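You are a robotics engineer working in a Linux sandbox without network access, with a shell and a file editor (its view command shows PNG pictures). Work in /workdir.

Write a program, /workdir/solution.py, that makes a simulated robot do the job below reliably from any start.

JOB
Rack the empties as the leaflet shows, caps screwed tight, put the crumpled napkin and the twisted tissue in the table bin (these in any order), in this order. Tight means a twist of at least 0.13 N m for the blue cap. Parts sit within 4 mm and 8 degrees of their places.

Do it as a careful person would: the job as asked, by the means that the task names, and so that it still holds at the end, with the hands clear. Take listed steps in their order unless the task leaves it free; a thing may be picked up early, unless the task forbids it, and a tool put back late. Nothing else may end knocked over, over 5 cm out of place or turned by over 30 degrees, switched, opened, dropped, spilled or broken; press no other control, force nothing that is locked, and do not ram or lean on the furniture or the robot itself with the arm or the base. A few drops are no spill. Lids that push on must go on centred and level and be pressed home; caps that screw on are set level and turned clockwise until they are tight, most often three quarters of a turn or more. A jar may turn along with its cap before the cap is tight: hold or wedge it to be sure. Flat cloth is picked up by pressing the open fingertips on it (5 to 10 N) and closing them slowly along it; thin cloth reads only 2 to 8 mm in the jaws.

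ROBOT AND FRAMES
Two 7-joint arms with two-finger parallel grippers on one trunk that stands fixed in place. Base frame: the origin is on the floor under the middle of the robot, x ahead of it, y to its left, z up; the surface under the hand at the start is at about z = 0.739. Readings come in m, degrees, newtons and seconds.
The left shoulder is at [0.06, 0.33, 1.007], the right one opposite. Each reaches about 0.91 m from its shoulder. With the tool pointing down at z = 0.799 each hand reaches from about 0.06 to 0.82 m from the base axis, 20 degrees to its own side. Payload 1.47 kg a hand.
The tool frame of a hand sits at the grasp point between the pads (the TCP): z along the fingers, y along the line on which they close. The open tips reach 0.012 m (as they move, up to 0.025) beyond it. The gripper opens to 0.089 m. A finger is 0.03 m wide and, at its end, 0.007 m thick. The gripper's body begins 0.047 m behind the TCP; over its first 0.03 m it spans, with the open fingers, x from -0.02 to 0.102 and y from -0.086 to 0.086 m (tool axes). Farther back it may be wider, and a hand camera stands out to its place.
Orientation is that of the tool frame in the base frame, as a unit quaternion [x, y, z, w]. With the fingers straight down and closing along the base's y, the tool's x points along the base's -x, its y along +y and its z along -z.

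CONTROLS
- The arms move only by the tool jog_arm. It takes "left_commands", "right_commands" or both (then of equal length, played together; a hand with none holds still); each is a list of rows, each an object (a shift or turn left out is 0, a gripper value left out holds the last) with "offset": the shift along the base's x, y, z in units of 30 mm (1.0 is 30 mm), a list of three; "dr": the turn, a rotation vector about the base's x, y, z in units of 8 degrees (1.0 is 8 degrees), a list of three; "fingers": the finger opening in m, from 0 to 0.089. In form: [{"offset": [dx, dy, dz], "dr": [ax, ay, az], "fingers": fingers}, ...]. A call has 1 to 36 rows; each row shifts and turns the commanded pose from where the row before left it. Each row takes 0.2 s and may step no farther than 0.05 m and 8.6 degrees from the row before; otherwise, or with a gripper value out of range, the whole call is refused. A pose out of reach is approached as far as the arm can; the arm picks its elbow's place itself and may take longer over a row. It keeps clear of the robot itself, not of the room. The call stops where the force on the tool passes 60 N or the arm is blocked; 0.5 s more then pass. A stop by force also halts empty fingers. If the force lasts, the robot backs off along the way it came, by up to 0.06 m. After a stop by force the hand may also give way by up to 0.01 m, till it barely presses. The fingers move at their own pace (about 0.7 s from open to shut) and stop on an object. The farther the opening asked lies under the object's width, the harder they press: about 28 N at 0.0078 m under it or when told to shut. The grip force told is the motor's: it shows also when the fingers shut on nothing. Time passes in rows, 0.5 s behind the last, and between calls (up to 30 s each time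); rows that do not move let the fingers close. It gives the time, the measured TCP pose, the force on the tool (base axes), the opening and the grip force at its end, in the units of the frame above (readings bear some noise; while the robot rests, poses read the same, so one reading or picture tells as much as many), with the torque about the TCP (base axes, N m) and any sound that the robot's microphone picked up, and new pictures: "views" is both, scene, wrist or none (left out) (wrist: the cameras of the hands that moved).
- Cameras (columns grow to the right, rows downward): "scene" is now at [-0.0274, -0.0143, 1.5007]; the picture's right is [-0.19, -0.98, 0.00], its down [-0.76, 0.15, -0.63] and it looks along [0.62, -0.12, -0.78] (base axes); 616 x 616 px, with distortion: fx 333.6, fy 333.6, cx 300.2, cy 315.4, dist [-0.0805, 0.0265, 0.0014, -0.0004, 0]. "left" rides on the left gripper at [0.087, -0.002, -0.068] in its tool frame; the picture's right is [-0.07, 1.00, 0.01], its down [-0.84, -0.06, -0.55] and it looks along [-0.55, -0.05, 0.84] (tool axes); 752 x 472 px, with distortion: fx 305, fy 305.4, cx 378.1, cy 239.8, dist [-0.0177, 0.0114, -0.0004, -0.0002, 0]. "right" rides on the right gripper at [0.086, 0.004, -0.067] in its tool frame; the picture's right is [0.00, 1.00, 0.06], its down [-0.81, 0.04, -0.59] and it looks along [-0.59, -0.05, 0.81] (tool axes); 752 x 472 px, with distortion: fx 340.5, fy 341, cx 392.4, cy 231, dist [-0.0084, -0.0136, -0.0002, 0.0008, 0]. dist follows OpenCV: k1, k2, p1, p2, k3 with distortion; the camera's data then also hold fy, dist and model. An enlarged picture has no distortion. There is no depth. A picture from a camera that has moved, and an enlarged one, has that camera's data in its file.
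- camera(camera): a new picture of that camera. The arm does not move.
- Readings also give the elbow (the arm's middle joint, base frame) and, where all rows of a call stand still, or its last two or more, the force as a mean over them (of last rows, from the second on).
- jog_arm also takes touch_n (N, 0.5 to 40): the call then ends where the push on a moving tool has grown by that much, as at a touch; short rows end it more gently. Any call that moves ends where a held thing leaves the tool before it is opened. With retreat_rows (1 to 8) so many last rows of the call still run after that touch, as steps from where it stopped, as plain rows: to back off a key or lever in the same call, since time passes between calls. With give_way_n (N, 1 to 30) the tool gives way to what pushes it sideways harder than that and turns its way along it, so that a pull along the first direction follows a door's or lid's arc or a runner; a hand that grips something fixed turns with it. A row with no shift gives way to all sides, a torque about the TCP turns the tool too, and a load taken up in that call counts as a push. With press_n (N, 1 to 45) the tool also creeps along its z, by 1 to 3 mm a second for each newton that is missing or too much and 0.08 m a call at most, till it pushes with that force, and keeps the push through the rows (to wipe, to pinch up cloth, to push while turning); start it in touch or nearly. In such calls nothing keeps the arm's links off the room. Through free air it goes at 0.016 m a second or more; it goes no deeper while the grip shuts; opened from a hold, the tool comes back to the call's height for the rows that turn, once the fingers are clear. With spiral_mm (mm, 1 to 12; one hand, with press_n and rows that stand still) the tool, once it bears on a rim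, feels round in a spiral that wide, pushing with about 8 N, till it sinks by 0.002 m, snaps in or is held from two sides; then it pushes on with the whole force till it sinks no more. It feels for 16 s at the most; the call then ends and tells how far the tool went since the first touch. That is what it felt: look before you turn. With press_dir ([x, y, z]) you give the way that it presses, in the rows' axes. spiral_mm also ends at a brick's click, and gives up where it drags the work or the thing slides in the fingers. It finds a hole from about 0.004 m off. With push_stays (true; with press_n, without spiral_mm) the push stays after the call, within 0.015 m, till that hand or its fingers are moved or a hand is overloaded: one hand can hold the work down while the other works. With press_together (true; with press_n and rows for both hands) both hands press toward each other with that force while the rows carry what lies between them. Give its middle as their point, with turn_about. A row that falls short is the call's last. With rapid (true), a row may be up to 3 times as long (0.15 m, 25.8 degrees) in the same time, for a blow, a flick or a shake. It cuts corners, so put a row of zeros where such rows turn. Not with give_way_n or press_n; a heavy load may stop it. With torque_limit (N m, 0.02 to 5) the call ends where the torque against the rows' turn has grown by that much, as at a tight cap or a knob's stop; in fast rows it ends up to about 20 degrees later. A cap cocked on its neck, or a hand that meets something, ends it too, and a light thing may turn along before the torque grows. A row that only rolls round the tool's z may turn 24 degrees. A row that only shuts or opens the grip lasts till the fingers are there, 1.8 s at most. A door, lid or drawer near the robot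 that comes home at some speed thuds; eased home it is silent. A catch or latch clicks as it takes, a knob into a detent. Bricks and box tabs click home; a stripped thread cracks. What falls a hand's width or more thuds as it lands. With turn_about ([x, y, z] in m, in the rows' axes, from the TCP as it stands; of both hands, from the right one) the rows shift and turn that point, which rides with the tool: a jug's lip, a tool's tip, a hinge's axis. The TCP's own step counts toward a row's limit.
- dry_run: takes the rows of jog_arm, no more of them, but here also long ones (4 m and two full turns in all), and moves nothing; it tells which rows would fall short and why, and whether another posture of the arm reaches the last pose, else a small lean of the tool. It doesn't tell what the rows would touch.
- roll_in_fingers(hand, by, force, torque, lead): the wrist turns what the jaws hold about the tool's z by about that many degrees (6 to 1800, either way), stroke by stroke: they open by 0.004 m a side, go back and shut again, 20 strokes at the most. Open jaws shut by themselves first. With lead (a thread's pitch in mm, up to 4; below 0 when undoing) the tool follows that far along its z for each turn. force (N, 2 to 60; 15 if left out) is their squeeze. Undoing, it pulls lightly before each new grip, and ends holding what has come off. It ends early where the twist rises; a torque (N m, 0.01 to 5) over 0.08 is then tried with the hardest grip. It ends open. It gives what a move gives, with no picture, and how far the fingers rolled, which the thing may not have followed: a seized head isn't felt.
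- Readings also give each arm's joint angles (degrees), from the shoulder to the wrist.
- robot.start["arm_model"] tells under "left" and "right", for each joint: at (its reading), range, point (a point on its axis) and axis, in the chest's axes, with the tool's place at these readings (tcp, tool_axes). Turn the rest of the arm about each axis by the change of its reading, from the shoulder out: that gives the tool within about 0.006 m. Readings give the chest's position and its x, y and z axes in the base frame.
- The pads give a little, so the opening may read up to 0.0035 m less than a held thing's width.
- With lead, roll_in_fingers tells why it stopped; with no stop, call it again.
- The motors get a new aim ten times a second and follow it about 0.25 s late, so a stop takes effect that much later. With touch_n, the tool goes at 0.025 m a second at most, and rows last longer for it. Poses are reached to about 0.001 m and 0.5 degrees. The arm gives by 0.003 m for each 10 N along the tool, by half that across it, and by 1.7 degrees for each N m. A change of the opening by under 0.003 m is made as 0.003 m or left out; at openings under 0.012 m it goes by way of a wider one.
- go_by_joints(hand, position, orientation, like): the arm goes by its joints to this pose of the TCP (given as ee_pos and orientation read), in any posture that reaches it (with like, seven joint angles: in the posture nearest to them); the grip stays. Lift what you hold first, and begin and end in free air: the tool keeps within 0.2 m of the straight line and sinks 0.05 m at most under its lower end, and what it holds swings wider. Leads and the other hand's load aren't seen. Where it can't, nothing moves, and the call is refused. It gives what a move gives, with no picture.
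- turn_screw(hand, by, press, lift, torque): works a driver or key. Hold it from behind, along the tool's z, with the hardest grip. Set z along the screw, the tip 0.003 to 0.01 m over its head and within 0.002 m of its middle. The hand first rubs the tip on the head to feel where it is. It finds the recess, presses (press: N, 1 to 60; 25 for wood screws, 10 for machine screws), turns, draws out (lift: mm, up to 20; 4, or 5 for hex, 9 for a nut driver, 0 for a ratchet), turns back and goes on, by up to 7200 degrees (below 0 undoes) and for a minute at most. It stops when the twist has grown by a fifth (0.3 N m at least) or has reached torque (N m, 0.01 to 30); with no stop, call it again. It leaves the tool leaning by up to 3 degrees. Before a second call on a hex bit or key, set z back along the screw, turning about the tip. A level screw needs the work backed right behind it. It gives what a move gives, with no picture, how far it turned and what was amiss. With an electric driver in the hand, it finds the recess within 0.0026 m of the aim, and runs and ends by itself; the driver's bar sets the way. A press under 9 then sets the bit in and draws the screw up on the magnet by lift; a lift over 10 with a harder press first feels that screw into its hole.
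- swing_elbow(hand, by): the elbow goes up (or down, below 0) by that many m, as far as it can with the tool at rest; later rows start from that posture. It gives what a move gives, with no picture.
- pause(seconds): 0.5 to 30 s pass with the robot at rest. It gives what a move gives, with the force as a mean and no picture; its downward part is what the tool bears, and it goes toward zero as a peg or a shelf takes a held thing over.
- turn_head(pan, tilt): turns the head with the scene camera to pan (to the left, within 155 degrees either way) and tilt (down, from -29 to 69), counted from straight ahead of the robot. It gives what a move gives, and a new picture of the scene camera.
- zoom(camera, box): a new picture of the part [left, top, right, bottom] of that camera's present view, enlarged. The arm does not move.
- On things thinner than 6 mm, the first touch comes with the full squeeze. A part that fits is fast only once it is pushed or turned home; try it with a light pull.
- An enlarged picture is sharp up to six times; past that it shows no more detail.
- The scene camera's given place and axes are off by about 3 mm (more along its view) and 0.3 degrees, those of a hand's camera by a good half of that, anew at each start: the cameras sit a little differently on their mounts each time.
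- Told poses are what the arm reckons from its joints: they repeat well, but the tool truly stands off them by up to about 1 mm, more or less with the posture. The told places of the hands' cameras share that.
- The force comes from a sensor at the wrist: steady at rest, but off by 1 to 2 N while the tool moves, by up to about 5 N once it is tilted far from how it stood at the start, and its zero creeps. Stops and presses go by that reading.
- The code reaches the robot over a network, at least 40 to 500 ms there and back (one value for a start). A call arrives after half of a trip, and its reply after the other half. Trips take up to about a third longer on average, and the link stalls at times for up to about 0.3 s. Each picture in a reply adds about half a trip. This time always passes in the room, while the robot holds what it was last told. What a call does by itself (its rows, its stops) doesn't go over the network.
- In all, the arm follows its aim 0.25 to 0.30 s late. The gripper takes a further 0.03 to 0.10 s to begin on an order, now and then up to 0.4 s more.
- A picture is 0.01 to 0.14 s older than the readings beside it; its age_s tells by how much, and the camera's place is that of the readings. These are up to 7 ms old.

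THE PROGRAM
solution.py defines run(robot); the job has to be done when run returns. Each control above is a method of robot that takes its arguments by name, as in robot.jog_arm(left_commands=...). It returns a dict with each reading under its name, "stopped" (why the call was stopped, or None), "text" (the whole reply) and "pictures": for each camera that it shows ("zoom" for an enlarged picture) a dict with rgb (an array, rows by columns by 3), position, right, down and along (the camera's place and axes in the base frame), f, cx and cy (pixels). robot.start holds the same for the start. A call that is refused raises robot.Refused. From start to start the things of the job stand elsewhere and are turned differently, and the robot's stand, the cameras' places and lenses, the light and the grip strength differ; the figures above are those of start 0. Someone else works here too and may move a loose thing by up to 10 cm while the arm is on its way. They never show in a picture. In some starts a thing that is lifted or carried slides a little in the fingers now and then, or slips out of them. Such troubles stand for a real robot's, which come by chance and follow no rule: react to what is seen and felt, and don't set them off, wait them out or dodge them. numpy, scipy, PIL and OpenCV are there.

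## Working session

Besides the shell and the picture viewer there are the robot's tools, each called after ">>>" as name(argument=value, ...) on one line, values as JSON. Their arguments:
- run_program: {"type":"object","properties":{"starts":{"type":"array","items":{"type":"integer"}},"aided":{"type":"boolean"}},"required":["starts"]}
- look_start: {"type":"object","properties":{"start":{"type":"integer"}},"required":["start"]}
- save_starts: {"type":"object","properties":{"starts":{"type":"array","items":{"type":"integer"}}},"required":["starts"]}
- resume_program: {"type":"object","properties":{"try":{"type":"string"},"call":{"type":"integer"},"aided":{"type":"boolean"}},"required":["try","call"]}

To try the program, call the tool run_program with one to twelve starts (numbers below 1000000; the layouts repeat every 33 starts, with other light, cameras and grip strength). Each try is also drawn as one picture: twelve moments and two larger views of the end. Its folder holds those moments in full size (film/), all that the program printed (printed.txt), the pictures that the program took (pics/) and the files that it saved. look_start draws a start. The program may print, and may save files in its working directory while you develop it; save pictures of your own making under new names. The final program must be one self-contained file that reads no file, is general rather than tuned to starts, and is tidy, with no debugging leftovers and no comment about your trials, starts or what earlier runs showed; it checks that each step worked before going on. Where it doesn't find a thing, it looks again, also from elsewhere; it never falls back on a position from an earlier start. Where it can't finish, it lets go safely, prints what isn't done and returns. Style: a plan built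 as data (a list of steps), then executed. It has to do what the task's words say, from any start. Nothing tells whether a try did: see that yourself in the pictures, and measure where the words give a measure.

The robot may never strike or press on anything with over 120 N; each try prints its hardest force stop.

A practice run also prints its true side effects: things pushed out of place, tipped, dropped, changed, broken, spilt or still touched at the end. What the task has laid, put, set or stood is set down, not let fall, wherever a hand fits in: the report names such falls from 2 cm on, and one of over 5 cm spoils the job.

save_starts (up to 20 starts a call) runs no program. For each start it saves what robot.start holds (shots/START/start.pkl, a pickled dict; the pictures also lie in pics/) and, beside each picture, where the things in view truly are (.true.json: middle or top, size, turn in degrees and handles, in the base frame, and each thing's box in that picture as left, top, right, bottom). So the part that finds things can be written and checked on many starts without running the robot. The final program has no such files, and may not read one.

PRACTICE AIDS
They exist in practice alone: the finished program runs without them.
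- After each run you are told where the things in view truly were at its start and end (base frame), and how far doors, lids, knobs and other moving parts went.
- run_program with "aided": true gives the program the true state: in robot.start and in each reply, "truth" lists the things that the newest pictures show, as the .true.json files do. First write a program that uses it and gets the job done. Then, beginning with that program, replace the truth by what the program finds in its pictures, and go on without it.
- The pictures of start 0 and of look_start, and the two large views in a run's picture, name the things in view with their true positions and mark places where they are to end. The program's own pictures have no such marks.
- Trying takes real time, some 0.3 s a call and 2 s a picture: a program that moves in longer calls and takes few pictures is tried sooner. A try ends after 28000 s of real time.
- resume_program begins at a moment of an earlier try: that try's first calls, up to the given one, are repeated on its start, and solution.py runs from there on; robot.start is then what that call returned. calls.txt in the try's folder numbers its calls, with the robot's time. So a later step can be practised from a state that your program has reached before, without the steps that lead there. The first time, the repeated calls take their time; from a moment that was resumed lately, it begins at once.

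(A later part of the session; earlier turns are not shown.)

```bash
cd /workdir && ls -la . src dev && cat src/00_head.py src/10_world.py src/15_hand.py
```

```text
.:
total 40
drwxr-xr-x  9 agent agent 4096 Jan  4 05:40 .
drwxr-xr-x 22 root  root  4096 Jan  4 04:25 ..
drwxr-xr-x  3 agent agent 4096 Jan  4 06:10 dev
drwxr-xr-x  2 agent agent 4096 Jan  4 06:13 out
drwxr-xr-x  2 agent agent 4096 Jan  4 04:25 pics
drwxr-xr-x 33 agent agent 4096 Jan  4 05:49 runs
drwxr-xr-x 22 agent agent 4096 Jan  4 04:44 shots
-rw-r--r--  1 agent agent 2076 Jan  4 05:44 solution.py
drwxr-xr-x  2 agent agent 4096 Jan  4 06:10 src
drwxr-xr-x  3 agent agent 4096 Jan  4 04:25 start0

dev:
total 92
drwxr-xr-x 3 agent agent 4096 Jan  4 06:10 .
drwxr-xr-x 9 agent agent 4096 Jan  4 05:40 ..
drwxr-xr-x 2 agent agent 4096 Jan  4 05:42 __pycache__
-rwxr-xr-x 1 agent agent  204 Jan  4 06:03 all.sh
-rw-r--r-- 1 agent agent  306 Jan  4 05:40 core.py
-rw-r--r-- 1 agent agent 1055 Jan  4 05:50 data.py
-rw-r--r-- 1 agent agent 1047 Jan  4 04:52 handgrid.py
-rwxr-xr-x 1 agent agent  134 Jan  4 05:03 last
-rw-r--r-- 1 agent agent 6621 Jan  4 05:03 lib0.py
-rwxr-xr-x 1 agent agent  675 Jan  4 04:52 m.py
-rw-r--r-- 1 agent agent  914 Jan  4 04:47 mont.py
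-rw-r--r-- 1 agent agent 1694 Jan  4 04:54 objgrid.py
-rw-r--r-- 1 agent agent  791 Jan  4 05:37 rect.py
-rw-r--r-- 1 agent agent 2186 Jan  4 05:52 stats.py
-rw-r--r-- 1 agent agent 1347 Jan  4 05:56 t_caddy.py
-rw-r--r-- 1 agent agent  860 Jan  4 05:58 t_leaf.py
-rw-r--r-- 1 agent agent 3570 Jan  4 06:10 t_plan.py
-rw-r--r-- 1 agent agent  351 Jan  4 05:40 t_table.py
-rw-r--r-- 1 agent agent 2063 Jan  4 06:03 t_things.py
-rw-r--r-- 1 agent agent  976 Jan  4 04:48 truths.py
-rw-r--r-- 1 agent agent 1247 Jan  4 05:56 vis.py

src:
total 68
drwxr-xr-x 2 agent agent  4096 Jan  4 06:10 .
drwxr-xr-x 9 agent agent  4096 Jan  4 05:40 ..
-rw-r--r-- 1 agent agent  2103 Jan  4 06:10 00_head.py
-rw-r--r-- 1 agent agent 11404 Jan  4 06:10 10_world.py
-rw-r--r-- 1 agent agent  4332 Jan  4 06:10 15_hand.py
-rw-r--r-- 1 agent agent  9044 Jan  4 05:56 20_view.py
-rw-r--r-- 1 agent agent  7228 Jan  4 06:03 25_find.py
-rw-r--r-- 1 agent agent 11658 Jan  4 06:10 30_plan.py
-rw-r--r-- 1 agent agent  2975 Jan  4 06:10 40_arms.py
"""Clear the table: rack the empties as the leaflet shows, cap the bottles, bin the waste paper.

A hand's pose is written (x, y, z, yaw, tilt): the fingers always close along a level line, yaw is
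the bearing of the hand's camera side and a positive tilt raises that side. Lengths are in metres,
angles in degrees.
"""
from dataclasses import dataclass, field, replace
from functools import lru_cache
from itertools import product

import cv2
import numpy as np
from scipy import ndimage
from scipy.optimize import least_squares
from scipy.sparse.csgraph import dijkstra
from scipy.spatial.transform import Rotation

UP = np.array([0.0, 0.0, 1.0])
SIDES = ("left", "right")


class Setback(Exception):
    """A step went wrong in a way that a fresh look and another attempt may mend."""


def unit(v):
    return v / np.maximum(np.linalg.norm(v, axis=-1, keepdims=True), 1e-12)


def dot(a, b):
    return np.sum(a * b, axis=-1)


def bearing(angle):
    """The level unit vector at this angle from the base's x."""
    a = np.radians(angle)
    return np.stack([np.cos(a), np.sin(a), np.zeros_like(a)], axis=-1)


def angle_of(v):
    return np.degrees(np.arctan2(v[..., 1], v[..., 0]))


def wrap(angle):
    return (angle + 180.0) % 360.0 - 180.0


def gap(a, b):
    """The level distance between two points."""
    return float(np.hypot(a[0] - b[0], a[1] - b[1]))


def tool_axes(yaw, tilt):
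    """The tool's x, y and z as the columns of a matrix."""
    yaw, tilt = np.broadcast_arrays(np.asarray(yaw, float), np.asarray(tilt, float))
    out, t = bearing(yaw), np.radians(tilt)[..., None]
    return np.stack([out * np.cos(t) + UP * np.sin(t), bearing(yaw - 90.0),
                     out * np.sin(t) - UP * np.cos(t)], axis=-1)


def shifted(pose, shift):
    return np.concatenate([pose[:3] + shift, pose[3:]])


def between(a, b, step, turn):
    """Poses from just after a up to b, at most a step and a turn apart."""
    d = np.asarray(b) - a
    n = int(np.ceil(max(np.linalg.norm(d[:3]) / step, np.hypot(d[3], d[4]) / turn, 1.0)))
    return a + d * (np.arange(1, n + 1) / n)[:, None]


# ---------------------------------------------------------------------------------------------
# The things of the job
# ---------------------------------------------------------------------------------------------

@dataclass(frozen=True)
class Kind:
    """A round thing at scale 1: its shape, its looks and how it is held."""
    name: str
    profile: tuple      # (height, radius) from the foot up
    rings: tuple        # edges round it: (height, radius, seen all round)
    patches: tuple      # level discs of one colour: (height, radius, colour)
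    bite: float = 0.0   # how far below the top the fingertips reach
    squeeze: float = 0.0


KINDS = {kind.name: kind for kind in (
    Kind("bottle",
         ((0, .020), (.004, .026), (.010, .028), (.116, .028), (.130, .0255), (.142, .0195), (.152, .0140),
          (.172, .0134)),
         ((.1560, .0146, True), (.1560, .0146, True), (.061, .0283, False), (.106, .0283, False)),
         ((.088, .023, "blue"), (.030, .015, "other"), (.135, .010, "other")), 0.014, 0.006),
    Kind("can", ((0, .022), (.005, .0263), (.120, .0263), (.134, .0222)),
         ((.134, .0218, True), (.134, .0218, True), (.003, .0245, False)),
         ((.065, .012, "yellow"), (.134, .014, "other")), 0.028, 0.006),
    Kind("glass", ((0, .0255), (.088, .029)),
         ((.088, .0283, True), (.088, .0283, True), (.010, .0228, True), (0, .0255, False)),
         ((.050, .015, "other"), (.010, .015, "amber"), (.080, .018, "other")), 0.025, 0.003),
    Kind("cup", ((0, .022), (.069, .0277), (.072, .029)),
         ((.0712, .0284, True), (.0712, .0284, True), (.0712, .0284, True)),
         ((.072, .024, "pale"),), 0.022, 0.007),
    Kind("cap", ((0, .0163), (.015, .0163)),
         ((.015, .0160, True), (.015, .0160, True)),
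         ((.015, .012, "blue"),), 0.012, 0.012),
    Kind("bin", ((0, .057), (.124, .067), (.130, .070)),
         ((.128, .0680, True), (.128, .0680, True), (0, .057, False)),
         ((.130, .050, "dark"), (.065, .040, "dark"))),
    Kind("paper", ((0, .6), (.2, 1), (.8, 1), (1, .6)), (), ()),
)}
CAP_SEATED = 0.0125     # how far a tight cap reaches down over the neck


@dataclass(eq=False)
class Thing:
    kind: Kind
    foot: np.ndarray        # the middle of its underside
    axis: np.ndarray        # from the foot to the top
    scale: np.ndarray       # along the axis, and across it

    @property
    def profile(self):
        return (np.array(self.kind.profile) * self.scale).T

    @property
    def height(self):
        return self.profile[0, -1]

    @property
    def middle(self):
        return self.at(self.height / 2)

    @property
    def upright(self):
        return self.axis[2] > 0.9

    def at(self, height):
        return self.foot + height * self.axis

    def radius(self, height):
        return np.interp(height, *self.profile)

    def skin(self, levels=9):
        """Points all over its surface."""
        heights = np.union1d(np.linspace(0, self.height, levels), self.profile[0])[:, None, None]
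        one = unit(np.cross(self.axis, [0.6, 0.0, 0.8]))
        turn = np.linspace(0, 2 * np.pi, 16, endpoint=False)[:, None]
        spokes = np.cos(turn) * one + np.sin(turn) * np.cross(self.axis, one)
        return (self.at(heights) + self.radius(heights) * spokes).reshape(-1, 3)

    def distance(self, points):
        """How far points lie outside it."""
        along = (points - self.foot) @ self.axis
        beside = np.linalg.norm(points - self.at(along[..., None]), axis=-1) - self.radius(along)
        if self.kind.name == "bin":
            beside = np.maximum(beside, np.minimum(-beside - 0.007, 1.0) * (along > 0.01))
        return outside(beside, np.maximum(-along, along - self.height))

    def outline(self, eye):
        """Points on the edges that an eye sees, the edges' directions and which of them face it.

        The foot and the axis may hold many poses at once.
        """
        foot, axis = self.foot[..., None, :], self.axis[..., None, :]
        rise = dot(eye - foot, axis)
        out = eye - foot - rise[..., None] * axis
        span, out = np.linalg.norm(out, axis=-1), unit(out)
        rings = np.repeat(np.array(self.kind.rings, float), 16, axis=0)
        sides = np.repeat(np.linspace(0.08, 0.88, 8) * self.height, 2)
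        height = np.concatenate([rings[:, 0] * self.scale[0], sides])
        radius = np.concatenate([rings[:, 1] * self.scale[1], self.radius(sides)])
        slope = (self.radius(height + 0.001) - self.radius(height - 0.001)) / 0.002
        index = np.arange(len(height))
        ring = index < len(rings)
        grazing = (radius + slope * (rise - height) * ~ring) / np.maximum(span, 1e-6)
        turn = np.where(ring, (index + 0.38 * (index // 16)) * np.pi / 8,
                        np.arccos(np.clip(grazing, -1, 1)) * (-1) ** index)
        spoke = np.cos(turn)[..., None] * out + np.sin(turn)[..., None] * np.cross(axis, out)
        direction = np.where(ring[:, None], np.cross(axis, spoke), axis + slope[:, None] * spoke)
        facing = np.where(ring, (np.resize(rings[:, 2], len(ring)) > 0) | (np.cos(turn) > grazing + 0.1),
                          np.abs(grazing) < 0.9)
        return foot + height[:, None] * axis + radius[:, None] * spoke, direction, facing


def outside(*beyond):
    """The distance from a body, given how far points lie beyond each pair of its faces."""
    beyond = np.array(np.broadcast_arrays(*beyond))
    return np.linalg.norm(np.maximum(beyond, 0), axis=0) + np.minimum(beyond.max(0), 0)


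def border(corners, count):
    """Points along the sides of a polygon, and the sides' directions."""
    corners = np.asarray(corners, float)
    sides = np.roll(corners, -1, axis=0) - corners
    points = corners[:, None] + np.linspace(0.06, 0.94, count)[:, None] * sides[:, None]
    return points.reshape(-1, 3), np.repeat(unit(sides), count, axis=0)


@dataclass(eq=False)
class Fixture:
    """Something that stands on the table and faces the robot. Its own axes run right, back and up."""
    place: np.ndarray
    yaw: float              # the bearing of its back
    scale: float = 1.0

    def point(self, local):
        """Base coordinates of its own; the place and the yaw may hold many poses at once."""
        right, back, up = np.moveaxis(np.asarray(local, float) * self.scale, -1, 0)[..., None]
        place, yaw = self.place, np.asarray(self.yaw)
        if yaw.ndim:
            place, yaw = place[:, None], yaw[:, None]
        return place + right * bearing(yaw - 90) + back * bearing(yaw) + up * UP

    def local(self, points):
        return [(points - self.place) @ axis for axis in (bearing(self.yaw - 90), bearing(self.yaw), UP)]

    def outline(self, eye):
        """Its edges, run so that the brighter side lies on their left."""
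        points, directions = self.edges()
        start = self.point(points)
        return start, self.point(points + directions) - start, np.ones(len(points), bool)


class Caddy(Fixture):
    HALF = np.array([0.135, 0.090])
    TOP, FLOOR = 0.040, 0.006
    HOLES = {"back left": (-.09, .045, .0293), "back middle": (0, .045, .0293), "back right": (.09, .045, .0278),
             "front left": (-.09, -.038, .0280), "front middle": (0, -.038, .0280), "front right": (.09, -.038, .0260)}

    def hole(self, name):
        """The middle of a hole's floor."""
        return self.point([*self.HOLES[name][:2], self.FLOOR])

    def face(self, margin=0.0):
        return [(*(self.HALF + margin) * corner, self.TOP) for corner in ((-1, -1), (1, -1), (1, 1), (-1, 1))]

    def edges(self):
        turn = np.arange(0.0, 360.0, 10.0)
        rims = [([u, v, self.TOP] + r * bearing(turn), bearing(turn - 90)) for u, v, r in self.HOLES.values()]
        return [np.vstack(part) for part in zip(border(self.face(), 16), *rims)]

    def patches(self):
        """Points that look pale, and points that do not."""
        webs = [(u, v, self.TOP) for u in (-.045, .045) for v in (-.04, 0, .04)]
        holes = np.array([(u, v + 0.012, self.TOP) for u, v, _ in self.HOLES.values()])
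        return np.vstack([webs, border(self.face(-0.012), 3)[0]]), np.vstack([holes, border(self.face(0.015), 4)[0]])

    def skin(self):
        top = np.array(self.face())
        return self.point(np.vstack([top, top * [1, 1, 0]]))

    def distance(self, points):
        right, back, up = self.local(points)
        half = self.HALF * self.scale
        return outside(np.abs(right) - half[0], np.abs(back) - half[1], up - self.TOP * self.scale)


class Leaflet(Fixture):
    """A board that leans back. Its place is the middle of its lower edge."""
    HALF, RIDGE, TOP, DEPTH = 0.210, 0.142, 0.268, 0.195

    def face(self, margin=0.0):
        half, low, high = self.HALF + margin, -margin / self.TOP, 1 + margin / self.TOP
        return [(u, self.RIDGE * k, self.TOP * k) for u, k in ((-half, low), (half, low), (half, high), (-half, high))]

    def edges(self):
        return border(self.face(), 24)

    def patches(self):
        return border(self.face(-0.02), 5)[0], border(self.face(0.02), 5)[0]

    def skin(self):
        return self.point([*self.face(), (-self.HALF, self.DEPTH, 0), (self.HALF, self.DEPTH, 0)])

    def distance(self, points):
        right, back, up = (v / self.scale for v in self.local(points))
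        before = (up * self.RIDGE - back * self.TOP) / np.hypot(self.TOP, self.RIDGE)
        return outside(np.abs(right) - self.HALF, np.max([before, up - self.TOP, back - self.DEPTH], axis=0)) * self.scale


@dataclass
class Table:
    centre: np.ndarray
    yaw: float
    half: np.ndarray

    def point(self, deep, wide):
        """The point of the top at these fractions (-1 to 1) away from the robot and to the left."""
        deep, wide = np.broadcast_arrays(np.asarray(deep, float), np.asarray(wide, float))
        return (self.centre + deep[..., None] * self.half[0] * bearing(self.yaw)
                + wide[..., None] * self.half[1] * bearing(self.yaw + 90))

    def grid(self, step):
        deep, wide = (np.arange(-1, 1, step / half) for half in self.half)
        return self.point(deep[:, None], wide[None, :])

    def distance(self, points):
        """How far points lie from the wall that stands at the table's right end."""
        return (points - self.centre) @ bearing(self.yaw + 90) + self.half[1]


@dataclass
class World:
    """What is known of the table and all that is on it."""
    table: Table
    caddy: Caddy = None
    leaflet: Leaflet = None
    bin: Thing = None
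    loose: list = field(default_factory=list)
    racked: dict = field(default_factory=dict)      # a hole's name: the kind that stands in it
    capped: list = field(default_factory=list)      # holes whose bottle wears a cap

    @property
    def level(self):
        return self.table.centre[2]

    def in_hole(self, hole, kind):
        return Thing(kind, self.caddy.hole(hole), UP, np.full(2, self.caddy.scale))

    def cap_on(self, hole):
        bottle = self.in_hole(hole, KINDS["bottle"])
        return replace(bottle, kind=KINDS["cap"], foot=bottle.at(bottle.height - CAP_SEATED * bottle.scale[0]))

    def bodies(self):
        racked = [self.in_hole(hole, kind) for hole, kind in self.racked.items()]
        known = [self.caddy, self.leaflet, self.bin, *self.loose, *racked, *map(self.cap_on, self.capped)]
        return [body for body in known if body is not None]


# ---------------------------------------------------------------------------------------------
# The shape and reach of the arms
# ---------------------------------------------------------------------------------------------

SHOULDER = {"left": np.array([0.06, 0.33, 1.007]), "right": np.array([0.06, -0.33, 1.007])}


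def fingertip(opening):
    """How far the fingertips reach beyond the TCP."""
    return 0.055 * np.sqrt(1 - ((opening / 2 - 0.0088) / 0.055) ** 2) - 0.030


def hand_parts(opening):
    """Convex parts of a hand in its tool frame, each a stack of sections (z, x from, x to, y from, y to)."""
    tip, pad = fingertip(opening), opening / 2
    knee_y = np.interp(opening, [0, 0.04, 0.066, 0.089], [0.052, 0.071, 0.080, 0.086])
    knee_z = np.interp(opening, [0, 0.04, 0.066, 0.089], [-0.043, -0.053, -0.060, -0.069])
    finger = [
        [(tip, -.016, .016, pad, pad + .007), (tip - .015, -.016, .016, pad, pad + .014),
         (tip - .055, -.016, .016, pad, pad + .020)],
        [(tip - .042, -.010, .010, pad + .005, pad + .020), (knee_z, -.010, .010, pad, knee_y),
         (-.095, -.010, .010, .020, .052)],
    ]
    body = [
        [(-.047, -.023, .023, -.030, .030), (-.075, -.026, .026, -.052, .052), (-.140, -.037, .037, -.052, .052)],
        [(-.062, .070, .113, -.020, .020), (-.110, .070, .113, -.020, .020), (-.140, .030, .050, -.020, .020)],
        [(-.092, -.058, -.030, -.020, .020), (-.126, -.058, -.030, -.020, .020)],
        [(-.140, -.042, .042, -.042, .042), (-.300, -.045, .045, -.045, .045)],
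    ]
    mirrored = [[(z, x0, x1, -y1, -y0) for z, x0, x1, y0, y1 in part] for part in finger]
    return [np.array(part) for part in (finger[0], mirrored[0], finger[1], mirrored[1], *body)]


def corners_of(part):
    return np.array([(x, y, z) for z, x0, x1, y0, y1 in part for x in (x0, x1) for y in (y0, y1)])


def surface_of(part):
    """Points all over a part, the closer together the nearer it is to the fingertips."""
    step = 0.011 if part[0, 0] > -0.1 else 0.03

    def spread(a, b):
        return np.linspace(a, b, int(abs(b - a) / step) + 2)

    levels = np.unique(np.concatenate([spread(a, b) for a, b in zip(part[:, 0], part[1:, 0])]))
    points = []
    for z in levels:
        x0, x1, y0, y1 = (np.interp(-z, -part[:, 0], side) for side in part.T[1:])
        points += [(x, y, z) for x in spread(x0, x1) for y in spread(y0, y1)
                   if z == levels[-1] or x in (x0, x1) or y in (y0, y1)]
    return np.array(points)


@lru_cache(maxsize=None)
def hand_points(millimetres):
    """Points on the two fingers, and on the rest of the hand, at this opening."""
    clouds = [surface_of(part) for part in hand_parts(millimetres / 1000)]
    return np.vstack(clouds[:2]), np.vstack(clouds[2:])


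def to_base(poses, points):
    """Points of the tool frame in the base frame, for one pose or many."""
    return poses[..., None, :3] + points @ np.swapaxes(tool_axes(poses[..., 3], poses[..., 4]), -1, -2)


def posture(side, poses):
    """For the elbow-up arm at these poses: whether it reaches them, the last joint's roll, elbow and wrist."""
    upper, lower = 0.2977, 0.3512
    axes = tool_axes(poses[..., 3], poses[..., 4])
    along, target = axes[..., 2], poses[..., :3] - SHOULDER[side]
    forearm = unit(target * [1, 1, 0])
    for _ in range(8):
        offset = unit(forearm - along * dot(forearm, along)[..., None])
        wrist = target - 0.247 * along - 0.076 * offset
        span = np.linalg.norm(wrist, axis=-1, keepdims=True)
        reach, out = np.clip(span, 0.1, upper + lower - 1e-4), unit(wrist * [1, 1, 0])
        slope = np.arccos(wrist[..., 2:] / span) + np.arccos((lower ** 2 + reach ** 2 - upper ** 2) / (2 * lower * reach))
        forearm = out * np.sin(slope + 0.2225) + UP * np.cos(slope + 0.2225)
    guess = poses[..., 3] - angle_of(target)
    roll = np.degrees(np.arctan2(dot(np.cross(axes[..., 0], offset), along), dot(offset, axes[..., 0])))
    roll = guess + wrap(roll - guess)
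    able = ((span[..., 0] < 0.632) & (span[..., 0] > 0.27) & (np.abs(roll) < 158) & (np.abs(roll - guess) < 70)
            & (dot(forearm, along) < 0.985) & (dot(wrist, unit(target * [1, 1, 0])) > 0.03))
    wrist = wrist + SHOULDER[side]
    return able, roll, wrist - lower * (out * np.sin(slope) + UP * np.cos(slope)), wrist
```

```bash
cd /workdir && cat src/20_view.py src/25_find.py
```

```text
# ---------------------------------------------------------------------------------------------
# Pictures
# ---------------------------------------------------------------------------------------------

@dataclass
class Camera:
    """What has been learnt about a camera: how it sits on its mount, and how it renders colours."""
    doubt: np.ndarray       # how far the told place may be off, in metres and radians
    mount: np.ndarray = field(default_factory=lambda: np.zeros(6))
    wood: np.ndarray = None
    white: np.ndarray = field(default_factory=lambda: np.zeros(2))


class View:
    """A picture together with its camera's place and lens."""

    def __init__(self, camera, picture, robot_parts=()):
        self.camera = camera
        self.log = np.log(cv2.GaussianBlur(picture["rgb"].astype(np.float32), (0, 0), 0.7) + 6.0)
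        self.told = (np.array(picture["position"], float),
                     np.array([picture[k] for k in ("right", "down", "along")], float))
        self.focal = np.array([picture["f"], picture.get("fy", picture["f"])], float)
        self.centre = np.array([picture["cx"], picture["cy"]], float)
        self.dist = np.array(picture.get("dist", np.zeros(5)), float)
        self.size = np.array(self.log.shape[1::-1])
        self.robot_parts = robot_parts
        self.colours = None
        self.cover([])

    @property
    def origin(self):
        return self.told[0] + self.camera.mount[:3] @ self.told[1]

    @property
    def axes(self):
        return cv2.Rodrigues(self.camera.mount[3:])[0] @ self.told[1]

    @property
    def tint(self):
        """How red and how blue each pixel is against its green, whatever its brightness."""
        return self.log[..., ::2] - self.log[..., 1:2]

    def project(self, points):
        """Pixels of points; what lies behind or far beside the camera lands outside the picture."""
        p = (points - self.origin) @ self.axes.T
        xy = p[..., :2] / np.maximum(p[..., 2:], 1e-3)
        xy /= np.maximum(np.abs(xy).max(-1, keepdims=True) / 20, 1)
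        if self.dist.any():
            k1, k2, p1, p2, k3 = self.dist
            x, y = np.moveaxis(np.clip(xy, -1.6, 1.6), -1, 0)
            r2 = np.minimum(x * x + y * y, 2.4)
            xy = xy * (1 + r2 * (k1 + r2 * (k2 + r2 * k3)))[..., None] + np.stack(
                [2 * p1 * x * y + p2 * (r2 + 2 * x * x), p1 * (r2 + 2 * y * y) + 2 * p2 * x * y], axis=-1)
        return xy * self.focal + self.centre

    def sharpness(self, point):
        """Pixels per metre at a point."""
        return self.focal[0] / max((point - self.origin) @ self.axes[2], 0.03)

    def cover(self, bodies):
        """From now on, leave out the pixels that show the robot or one of these bodies."""
        self.hidden = np.zeros(self.log.shape[:2], np.uint8)
        for points in [*self.robot_parts, *(body.skin() for body in bodies)]:
            points = points[(points - self.origin) @ self.axes[2] > 0.005]
            if len(points) > 2:
                cv2.fillConvexPoly(self.hidden, cv2.convexHull(np.round(self.project(points)).astype(np.int32)), 1)
        self.hidden = cv2.dilate(self.hidden, np.ones((5, 5), np.uint8))
        self.hidden[[0, 1, -2, -1]] = self.hidden[:, [0, 1, -2, -1]] = 1

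    def cells(self, pixels):
        """The rows and columns of pixels, and which of them are not covered."""
        u, v = np.moveaxis(np.clip(pixels + 0.5, 0, self.size - 1).astype(int), -1, 0)
        return (v, u), self.hidden[v, u] == 0

    def box_round(self, points):
        """The box for zoom() that shows these points, in the picture's own proportions."""
        pixels = np.clip(self.project(points), 0, self.size)
        low, high = pixels.min(0), pixels.max(0)
        half = self.size / 2 * np.clip(np.max((high - low) / self.size), 1 / 6, 1.0)
        middle = np.clip((low + high) / 2, half, self.size - half)
        return [int(round(v)) for v in (*(middle - half), *(middle + half))]

    def colour(self, name):
        """How much each pixel has of a named colour, from 0 to 1."""
        if self.colours is None:
            off = self.tint - self.camera.wood
            wood = (np.abs(off).max(-1) < 0.1) & (self.hidden == 0)
            light = self.log[..., 1] - (np.median(self.log[..., 1][wood]) if wood.sum() > 500 else 4.0)
            blue = ramp((self.tint - self.camera.white) @ [-1, 1], 0.05, 0.35)
            grey = ramp(-off[..., 0], 0.15, 0.35)
            self.colours = {
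                "blue": blue,
                "yellow": ramp(-off[..., 1], 0.35, 0.75),
                "amber": ramp(-off[..., 1], 0.05, 0.22) * ramp(light, 0.0, 0.2),
                "pale": ramp(light, 0.35, 0.8) * ramp(-off[..., 0], 0.1, 0.25) * (1 - blue),
                "dark": ramp(-light, -0.5, 0.2) * grey,
                "other": ramp(-off[..., 0], 0.05, 0.16) * ramp(light, -0.15, 0.1),
            }
        return self.colours[name]

    def edge_strength(self, pixels, normals, reach, signed):
        """The contrast of an edge or line at each whole pixel up to this reach to both sides."""
        line = (pixels[..., None, :] + np.arange(-reach - 2, reach + 3)[:, None] * normals[..., None, :])
        flat = line.reshape(-1, *line.shape[-2:]).astype(np.float32)
        values = np.concatenate([cv2.remap(self.log, part, None, cv2.INTER_LINEAR, borderMode=cv2.BORDER_REPLICATE)
                                 for part in np.array_split(flat, len(flat) // 30000 + 1)]).reshape(*line.shape[:-1], 3)
        step = values[..., 3:-1, :] - values[..., 1:-3, :]
        if signed:
            bright = np.exp(values[..., 1])
            return np.maximum(bright[..., 3:-1] - bright[..., 1:-3], 0) / bright.max(-1, keepdims=True)
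        ridge = values[..., 2:-2, :] - (values[..., 4:, :] + values[..., :-4, :]) / 2
        return np.sqrt(np.mean(step ** 2 + ridge ** 2, axis=-1))

    def trace(self, body):
        """A body's edges in this picture: pixels, normals and which of them can be seen."""
        points, directions, facing = body.outline(self.origin)
        pixels = self.project(points)
        run = unit(self.project(points + 1e-3 * directions) - pixels)
        return pixels, run[..., ::-1] * [1, -1], facing & self.cells(pixels)[1]


def ramp(value, low, high):
    return np.clip((value - low) / (high - low), 0, 1)


def colour_share(views, colour, points):
    """The mean of a colour over the last axis of points, held down where little of them is seen."""
    total, seen = 0.0, 0.3 * points.shape[-2]
    for view in views:
        cells, shown = view.cells(view.project(points))
        total, seen = total + (view.colour(colour)[cells] * shown).sum(-1), seen + shown.sum(-1)
    return total / seen


def edge_share(views, body, slack):
    """How much of a body's outline lies on edges, within a slack; and how much of it is seen at all."""
    total, seen = 0.0, 0.0
    for view in views:
        pixels, normals, shown = view.trace(body)
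        if shown.any():
            middle = body.outline(view.origin)[0].reshape(-1, 3).mean(0)
            reach = int(slack * view.sharpness(middle) + 0.5)
            strength = view.edge_strength(pixels, normals, reach, isinstance(body, Fixture)).max(-1)
            total, seen = total + (ramp(strength, 0.04, 0.16) * shown).mean(-1), seen + shown.mean(-1)
    return total / (seen + 0.1), seen


def snap(build, start, doubt, views, reaches):
    """Adjust figures, each within about its doubt, till the body built from them lies on the pictures' edges."""
    start, doubt = np.asarray(start, float), np.asarray(doubt, float)
    scaled = np.zeros(len(start))
    for reach in reaches:
        body, matches = build(start + scaled * doubt), []
        for view in views:
            pixels, normals, shown = view.trace(body)
            if shown.sum() < 5:
                continue
            span = int(reach * view.sharpness(body.skin().mean(0))) + 2
            strength = view.edge_strength(pixels, normals, span, isinstance(body, Fixture))
            peak = 1 + np.argmax((strength * np.exp(-(np.arange(-span, span + 1) / span) ** 2))[:, 1:-1], axis=1)
            before, at, after = (strength[np.arange(len(peak)), peak + k] for k in (-1, 0, 1))
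            offset = peak - span + np.clip((after - before) / (2 * np.maximum(2 * at - before - after, 1e-6)), -1, 1)
            weight = shown * ramp(at, 0.03, 0.16) / (0.25 * span)
            matches.append((view, dot(pixels, normals) + offset, normals, weight))

        def misfit(figures):
            trial = build(start + figures * doubt)
            errors = [weight * (dot(view.project(trial.outline(view.origin)[0]), normals) - target)
                      for view, target, normals, weight in matches]
            errors = np.concatenate([np.zeros(0), *errors])
            return np.concatenate([0.5 * np.sign(errors) * np.sqrt(np.log1p(errors ** 2)), figures])

        scaled = least_squares(misfit, scaled, diff_step=None, xtol=1e-3, ftol=1e-4, max_nfev=12).x
    return build(start + scaled * doubt)


# ---------------------------------------------------------------------------------------------
# Finding things in pictures
# ---------------------------------------------------------------------------------------------

def best_run(values):
    """Start, end and sum of the stretch with the largest sum."""
    total = np.concatenate([[0.0], np.cumsum(values)])
    end = int(np.argmax(total - np.minimum.accumulate(total)))
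    start = int(np.argmin(total[:end + 1]))
    return start, end, total[end] - total[start]


def wood_tint(view, points):
    """The table's tint, from points of which many lie on it."""
    cells, shown = view.cells(view.project(points))
    tints = view.tint[cells][shown]
    wood = np.median(tints[tints[:, 0] > np.median(tints[:, 0])], axis=0)
    return np.median(tints[np.abs(tints - wood).max(-1) < 0.15], axis=0)


def find_table(view, z):
    """The rectangle on level z that the table's colour fills best."""
    ahead = angle_of(view.axes[2])
    steps = np.arange(-1.0, 1.0, 0.01)
    middle = 0.7 * bearing(ahead) + z * UP

    def plan(yaw):
        return middle + steps[:, None, None] * bearing(yaw) + steps[None, :, None] * bearing(yaw + 90)

    wood = wood_tint(view, plan(ahead)[75:110, 60:140])
    gain = (np.abs(view.tint - wood).max(axis=-1) < 0.3 * wood[0]) - 0.3
    best = None
    for yaw in ahead + np.arange(-40.0, 40.0, 0.5):
        where, shown = view.cells(view.project(plan(yaw)))
        cells = gain[where] * shown
        rows = (75, 120)
        for _ in range(3):
            *cols, _ = best_run(cells[rows[0]:rows[1]].sum(0))
            *rows, total = best_run(cells[:, cols[0]:cols[1]].sum(1))
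        if best is None or total > best[0]:
            best = total, yaw, (np.array([rows, cols]) - 100.5) * 0.01
    _, yaw, ends = best
    centre = middle + ends[0].mean() * bearing(yaw) + ends[1].mean() * bearing(yaw + 90)
    return Table(centre, yaw, (ends[:, 1] - ends[:, 0]) / 2)


def find_fixture(views, shape, places, yaws, scales):
    """The pale fixture that best matches the pictures, fitted to their edges, and how well it does."""
    pale, rest = shape(np.zeros(3), 0.0).patches()
    inside = shape(np.zeros(3), np.median(yaws)).point(pale.mean(0))
    places = places[np.argsort(-colour_share(views, "pale", places[:, None] + inside))[:1500]]
    found = []
    for scale in scales:
        poses = shape(np.repeat(places, len(yaws), axis=0), np.tile(yaws, len(places)), scale)
        best = np.argmax(colour_share(views, "pale", poses.point(pale))
                         - colour_share(views, "pale", poses.point(rest)))
        fit = snap(lambda f: shape(f[:3], *f[3:]), [*poses.place[best], poses.yaw[best], scale],
                   [0.02, 0.02, 0.005, 5, 0.04], views, (0.025, 0.015, 0.008, 0.004))
        found.append((edge_share(views, fit, 0.004)[0], fit))
    return max(found, key=lambda pair: pair[0])[::-1]


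def align_cameras(views, caddy, doubt, reaches):
    """Fit the caddy and the cameras' mounts together, and return the caddy."""
    cameras = list({id(view.camera): view.camera for view in views}.values())

    def build(figures):
        for camera, mount in zip(cameras, figures[5:].reshape(-1, 6)):
            camera.mount = mount
        return Caddy(figures[:3], *figures[3:5])

    return snap(build, np.concatenate([caddy.place, [caddy.yaw, caddy.scale], *(c.mount for c in cameras)]),
                np.concatenate([doubt, *(c.doubt for c in cameras)]), views, reaches)


def disc(radius):
    """The middle of a level disc, and six points round it."""
    return np.vstack([np.zeros(3), radius * bearing(np.arange(0.0, 360.0, 60.0))])


def likeness(views, thing):
    """How well the colours of a thing, in one pose or many, agree with the pictures."""
    def share(height, points, colour):
        return colour_share(views, colour, thing.at(height * thing.scale[0])[..., None, :] + points)

    shares = [share(height, disc(radius), colour) for height, radius, colour in thing.kind.patches]
    height, _, colour = thing.kind.patches[0]
    around = share(height, disc(thing.profile[1].max() + 0.012)[1:], colour)
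    return np.maximum(shares[0] - 0.6 * around, 0) * np.mean(np.add(shares, 0.3), axis=0)


def refit(views, thing, reaches):
    """The thing moved along the table, and turned if it lies, till it meets the pictures' edges."""
    def build(figures):
        x, y, turn, *grown = figures
        axis = Rotation.from_euler("z", turn, degrees=True).apply(thing.axis)
        return replace(thing, foot=thing.middle + [x, y, 0] - axis * thing.height / 2, axis=axis,
                       scale=thing.scale + grown)

    grows = 0.05 if thing.kind.name == "bin" else 1e-6
    return snap(build, np.zeros(5), [0.01, 0.01, 6.0, grows, grows], views, reaches)


def find_thing(views, kind, scale, places, lying=False):
    """The pose at one of these places of the table in which a thing best matches the pictures, and how well."""
    thing = Thing(kind, places, UP, np.full(2, scale))
    first, radius, colour = kind.patches[0]
    rise = thing.profile[1].max() if lying else first * scale
    share = colour_share(views, colour, places[:, None] + rise * UP + disc(radius / 2)[[0, 1, 3, 5]])
    places = places[np.argsort(-share)[:250 if lying else 4000]]
    if lying:
        thing.axis = np.tile(bearing(np.arange(0.0, 360.0, 5.0)), (len(places), 1))
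        thing.foot = np.repeat(places, 72, axis=0) + rise * UP - first * scale * thing.axis
    else:
        thing.foot, thing.axis = places, np.tile(UP, (len(places), 1))
    colours = likeness(views, thing)
    keep = np.argsort(-colours)[:1200 if lying else 600]
    thing.foot, thing.axis = thing.foot[keep], thing.axis[keep]
    slack = 0.006 if kind.name == "bin" else 0.003
    best = np.argmax(np.sqrt(colours[keep]) * edge_share(views, thing, slack)[0])
    thing = refit(views, replace(thing, foot=thing.foot[best], axis=thing.axis[best]), (2 * slack, slack, 0.002))
    return thing, match(views, thing)


def match(views, thing):
    return float(np.sqrt(likeness(views, thing)) * edge_share(views, thing, 0.0015)[0])


def find_paper(views, plan, step):
    """The largest lump of white on this grid of table points that could be a wad of paper."""
    points = plan[..., None, :] + 0.012 * UP
    white = colour_share(views, "pale", points) > 0.55
    lumps, count = ndimage.label(ndimage.binary_opening(white), np.ones((3, 3)))
    rim = np.ones_like(white)
    rim[1:-1, 1:-1] = False
    best = None, 0.0
    for label in set(range(1, count + 1)) - set(lumps[rim]):
        spots = plan[lumps == label]
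        area = len(spots) * step ** 2
        axis = np.linalg.svd(spots - spots.mean(0), full_matrices=False)[2][0]
        frame = np.array([axis, np.cross(UP, axis)])
        low, high = np.percentile((spots - spots.mean(0)) @ frame.T, [1, 99], axis=0)
        length, width = high - low + step
        if 0.0004 < area < 0.004 and length < 0.13 and width < 0.065 and area > best[1]:
            foot = spots.mean(0) + low[0] * axis + 0.015 * UP
            best = Thing(KINDS["paper"], foot, axis, np.array([length, np.clip(width / 2, 0.014, 0.022)])), area
    return best[0], float(best[0] is not None)
```

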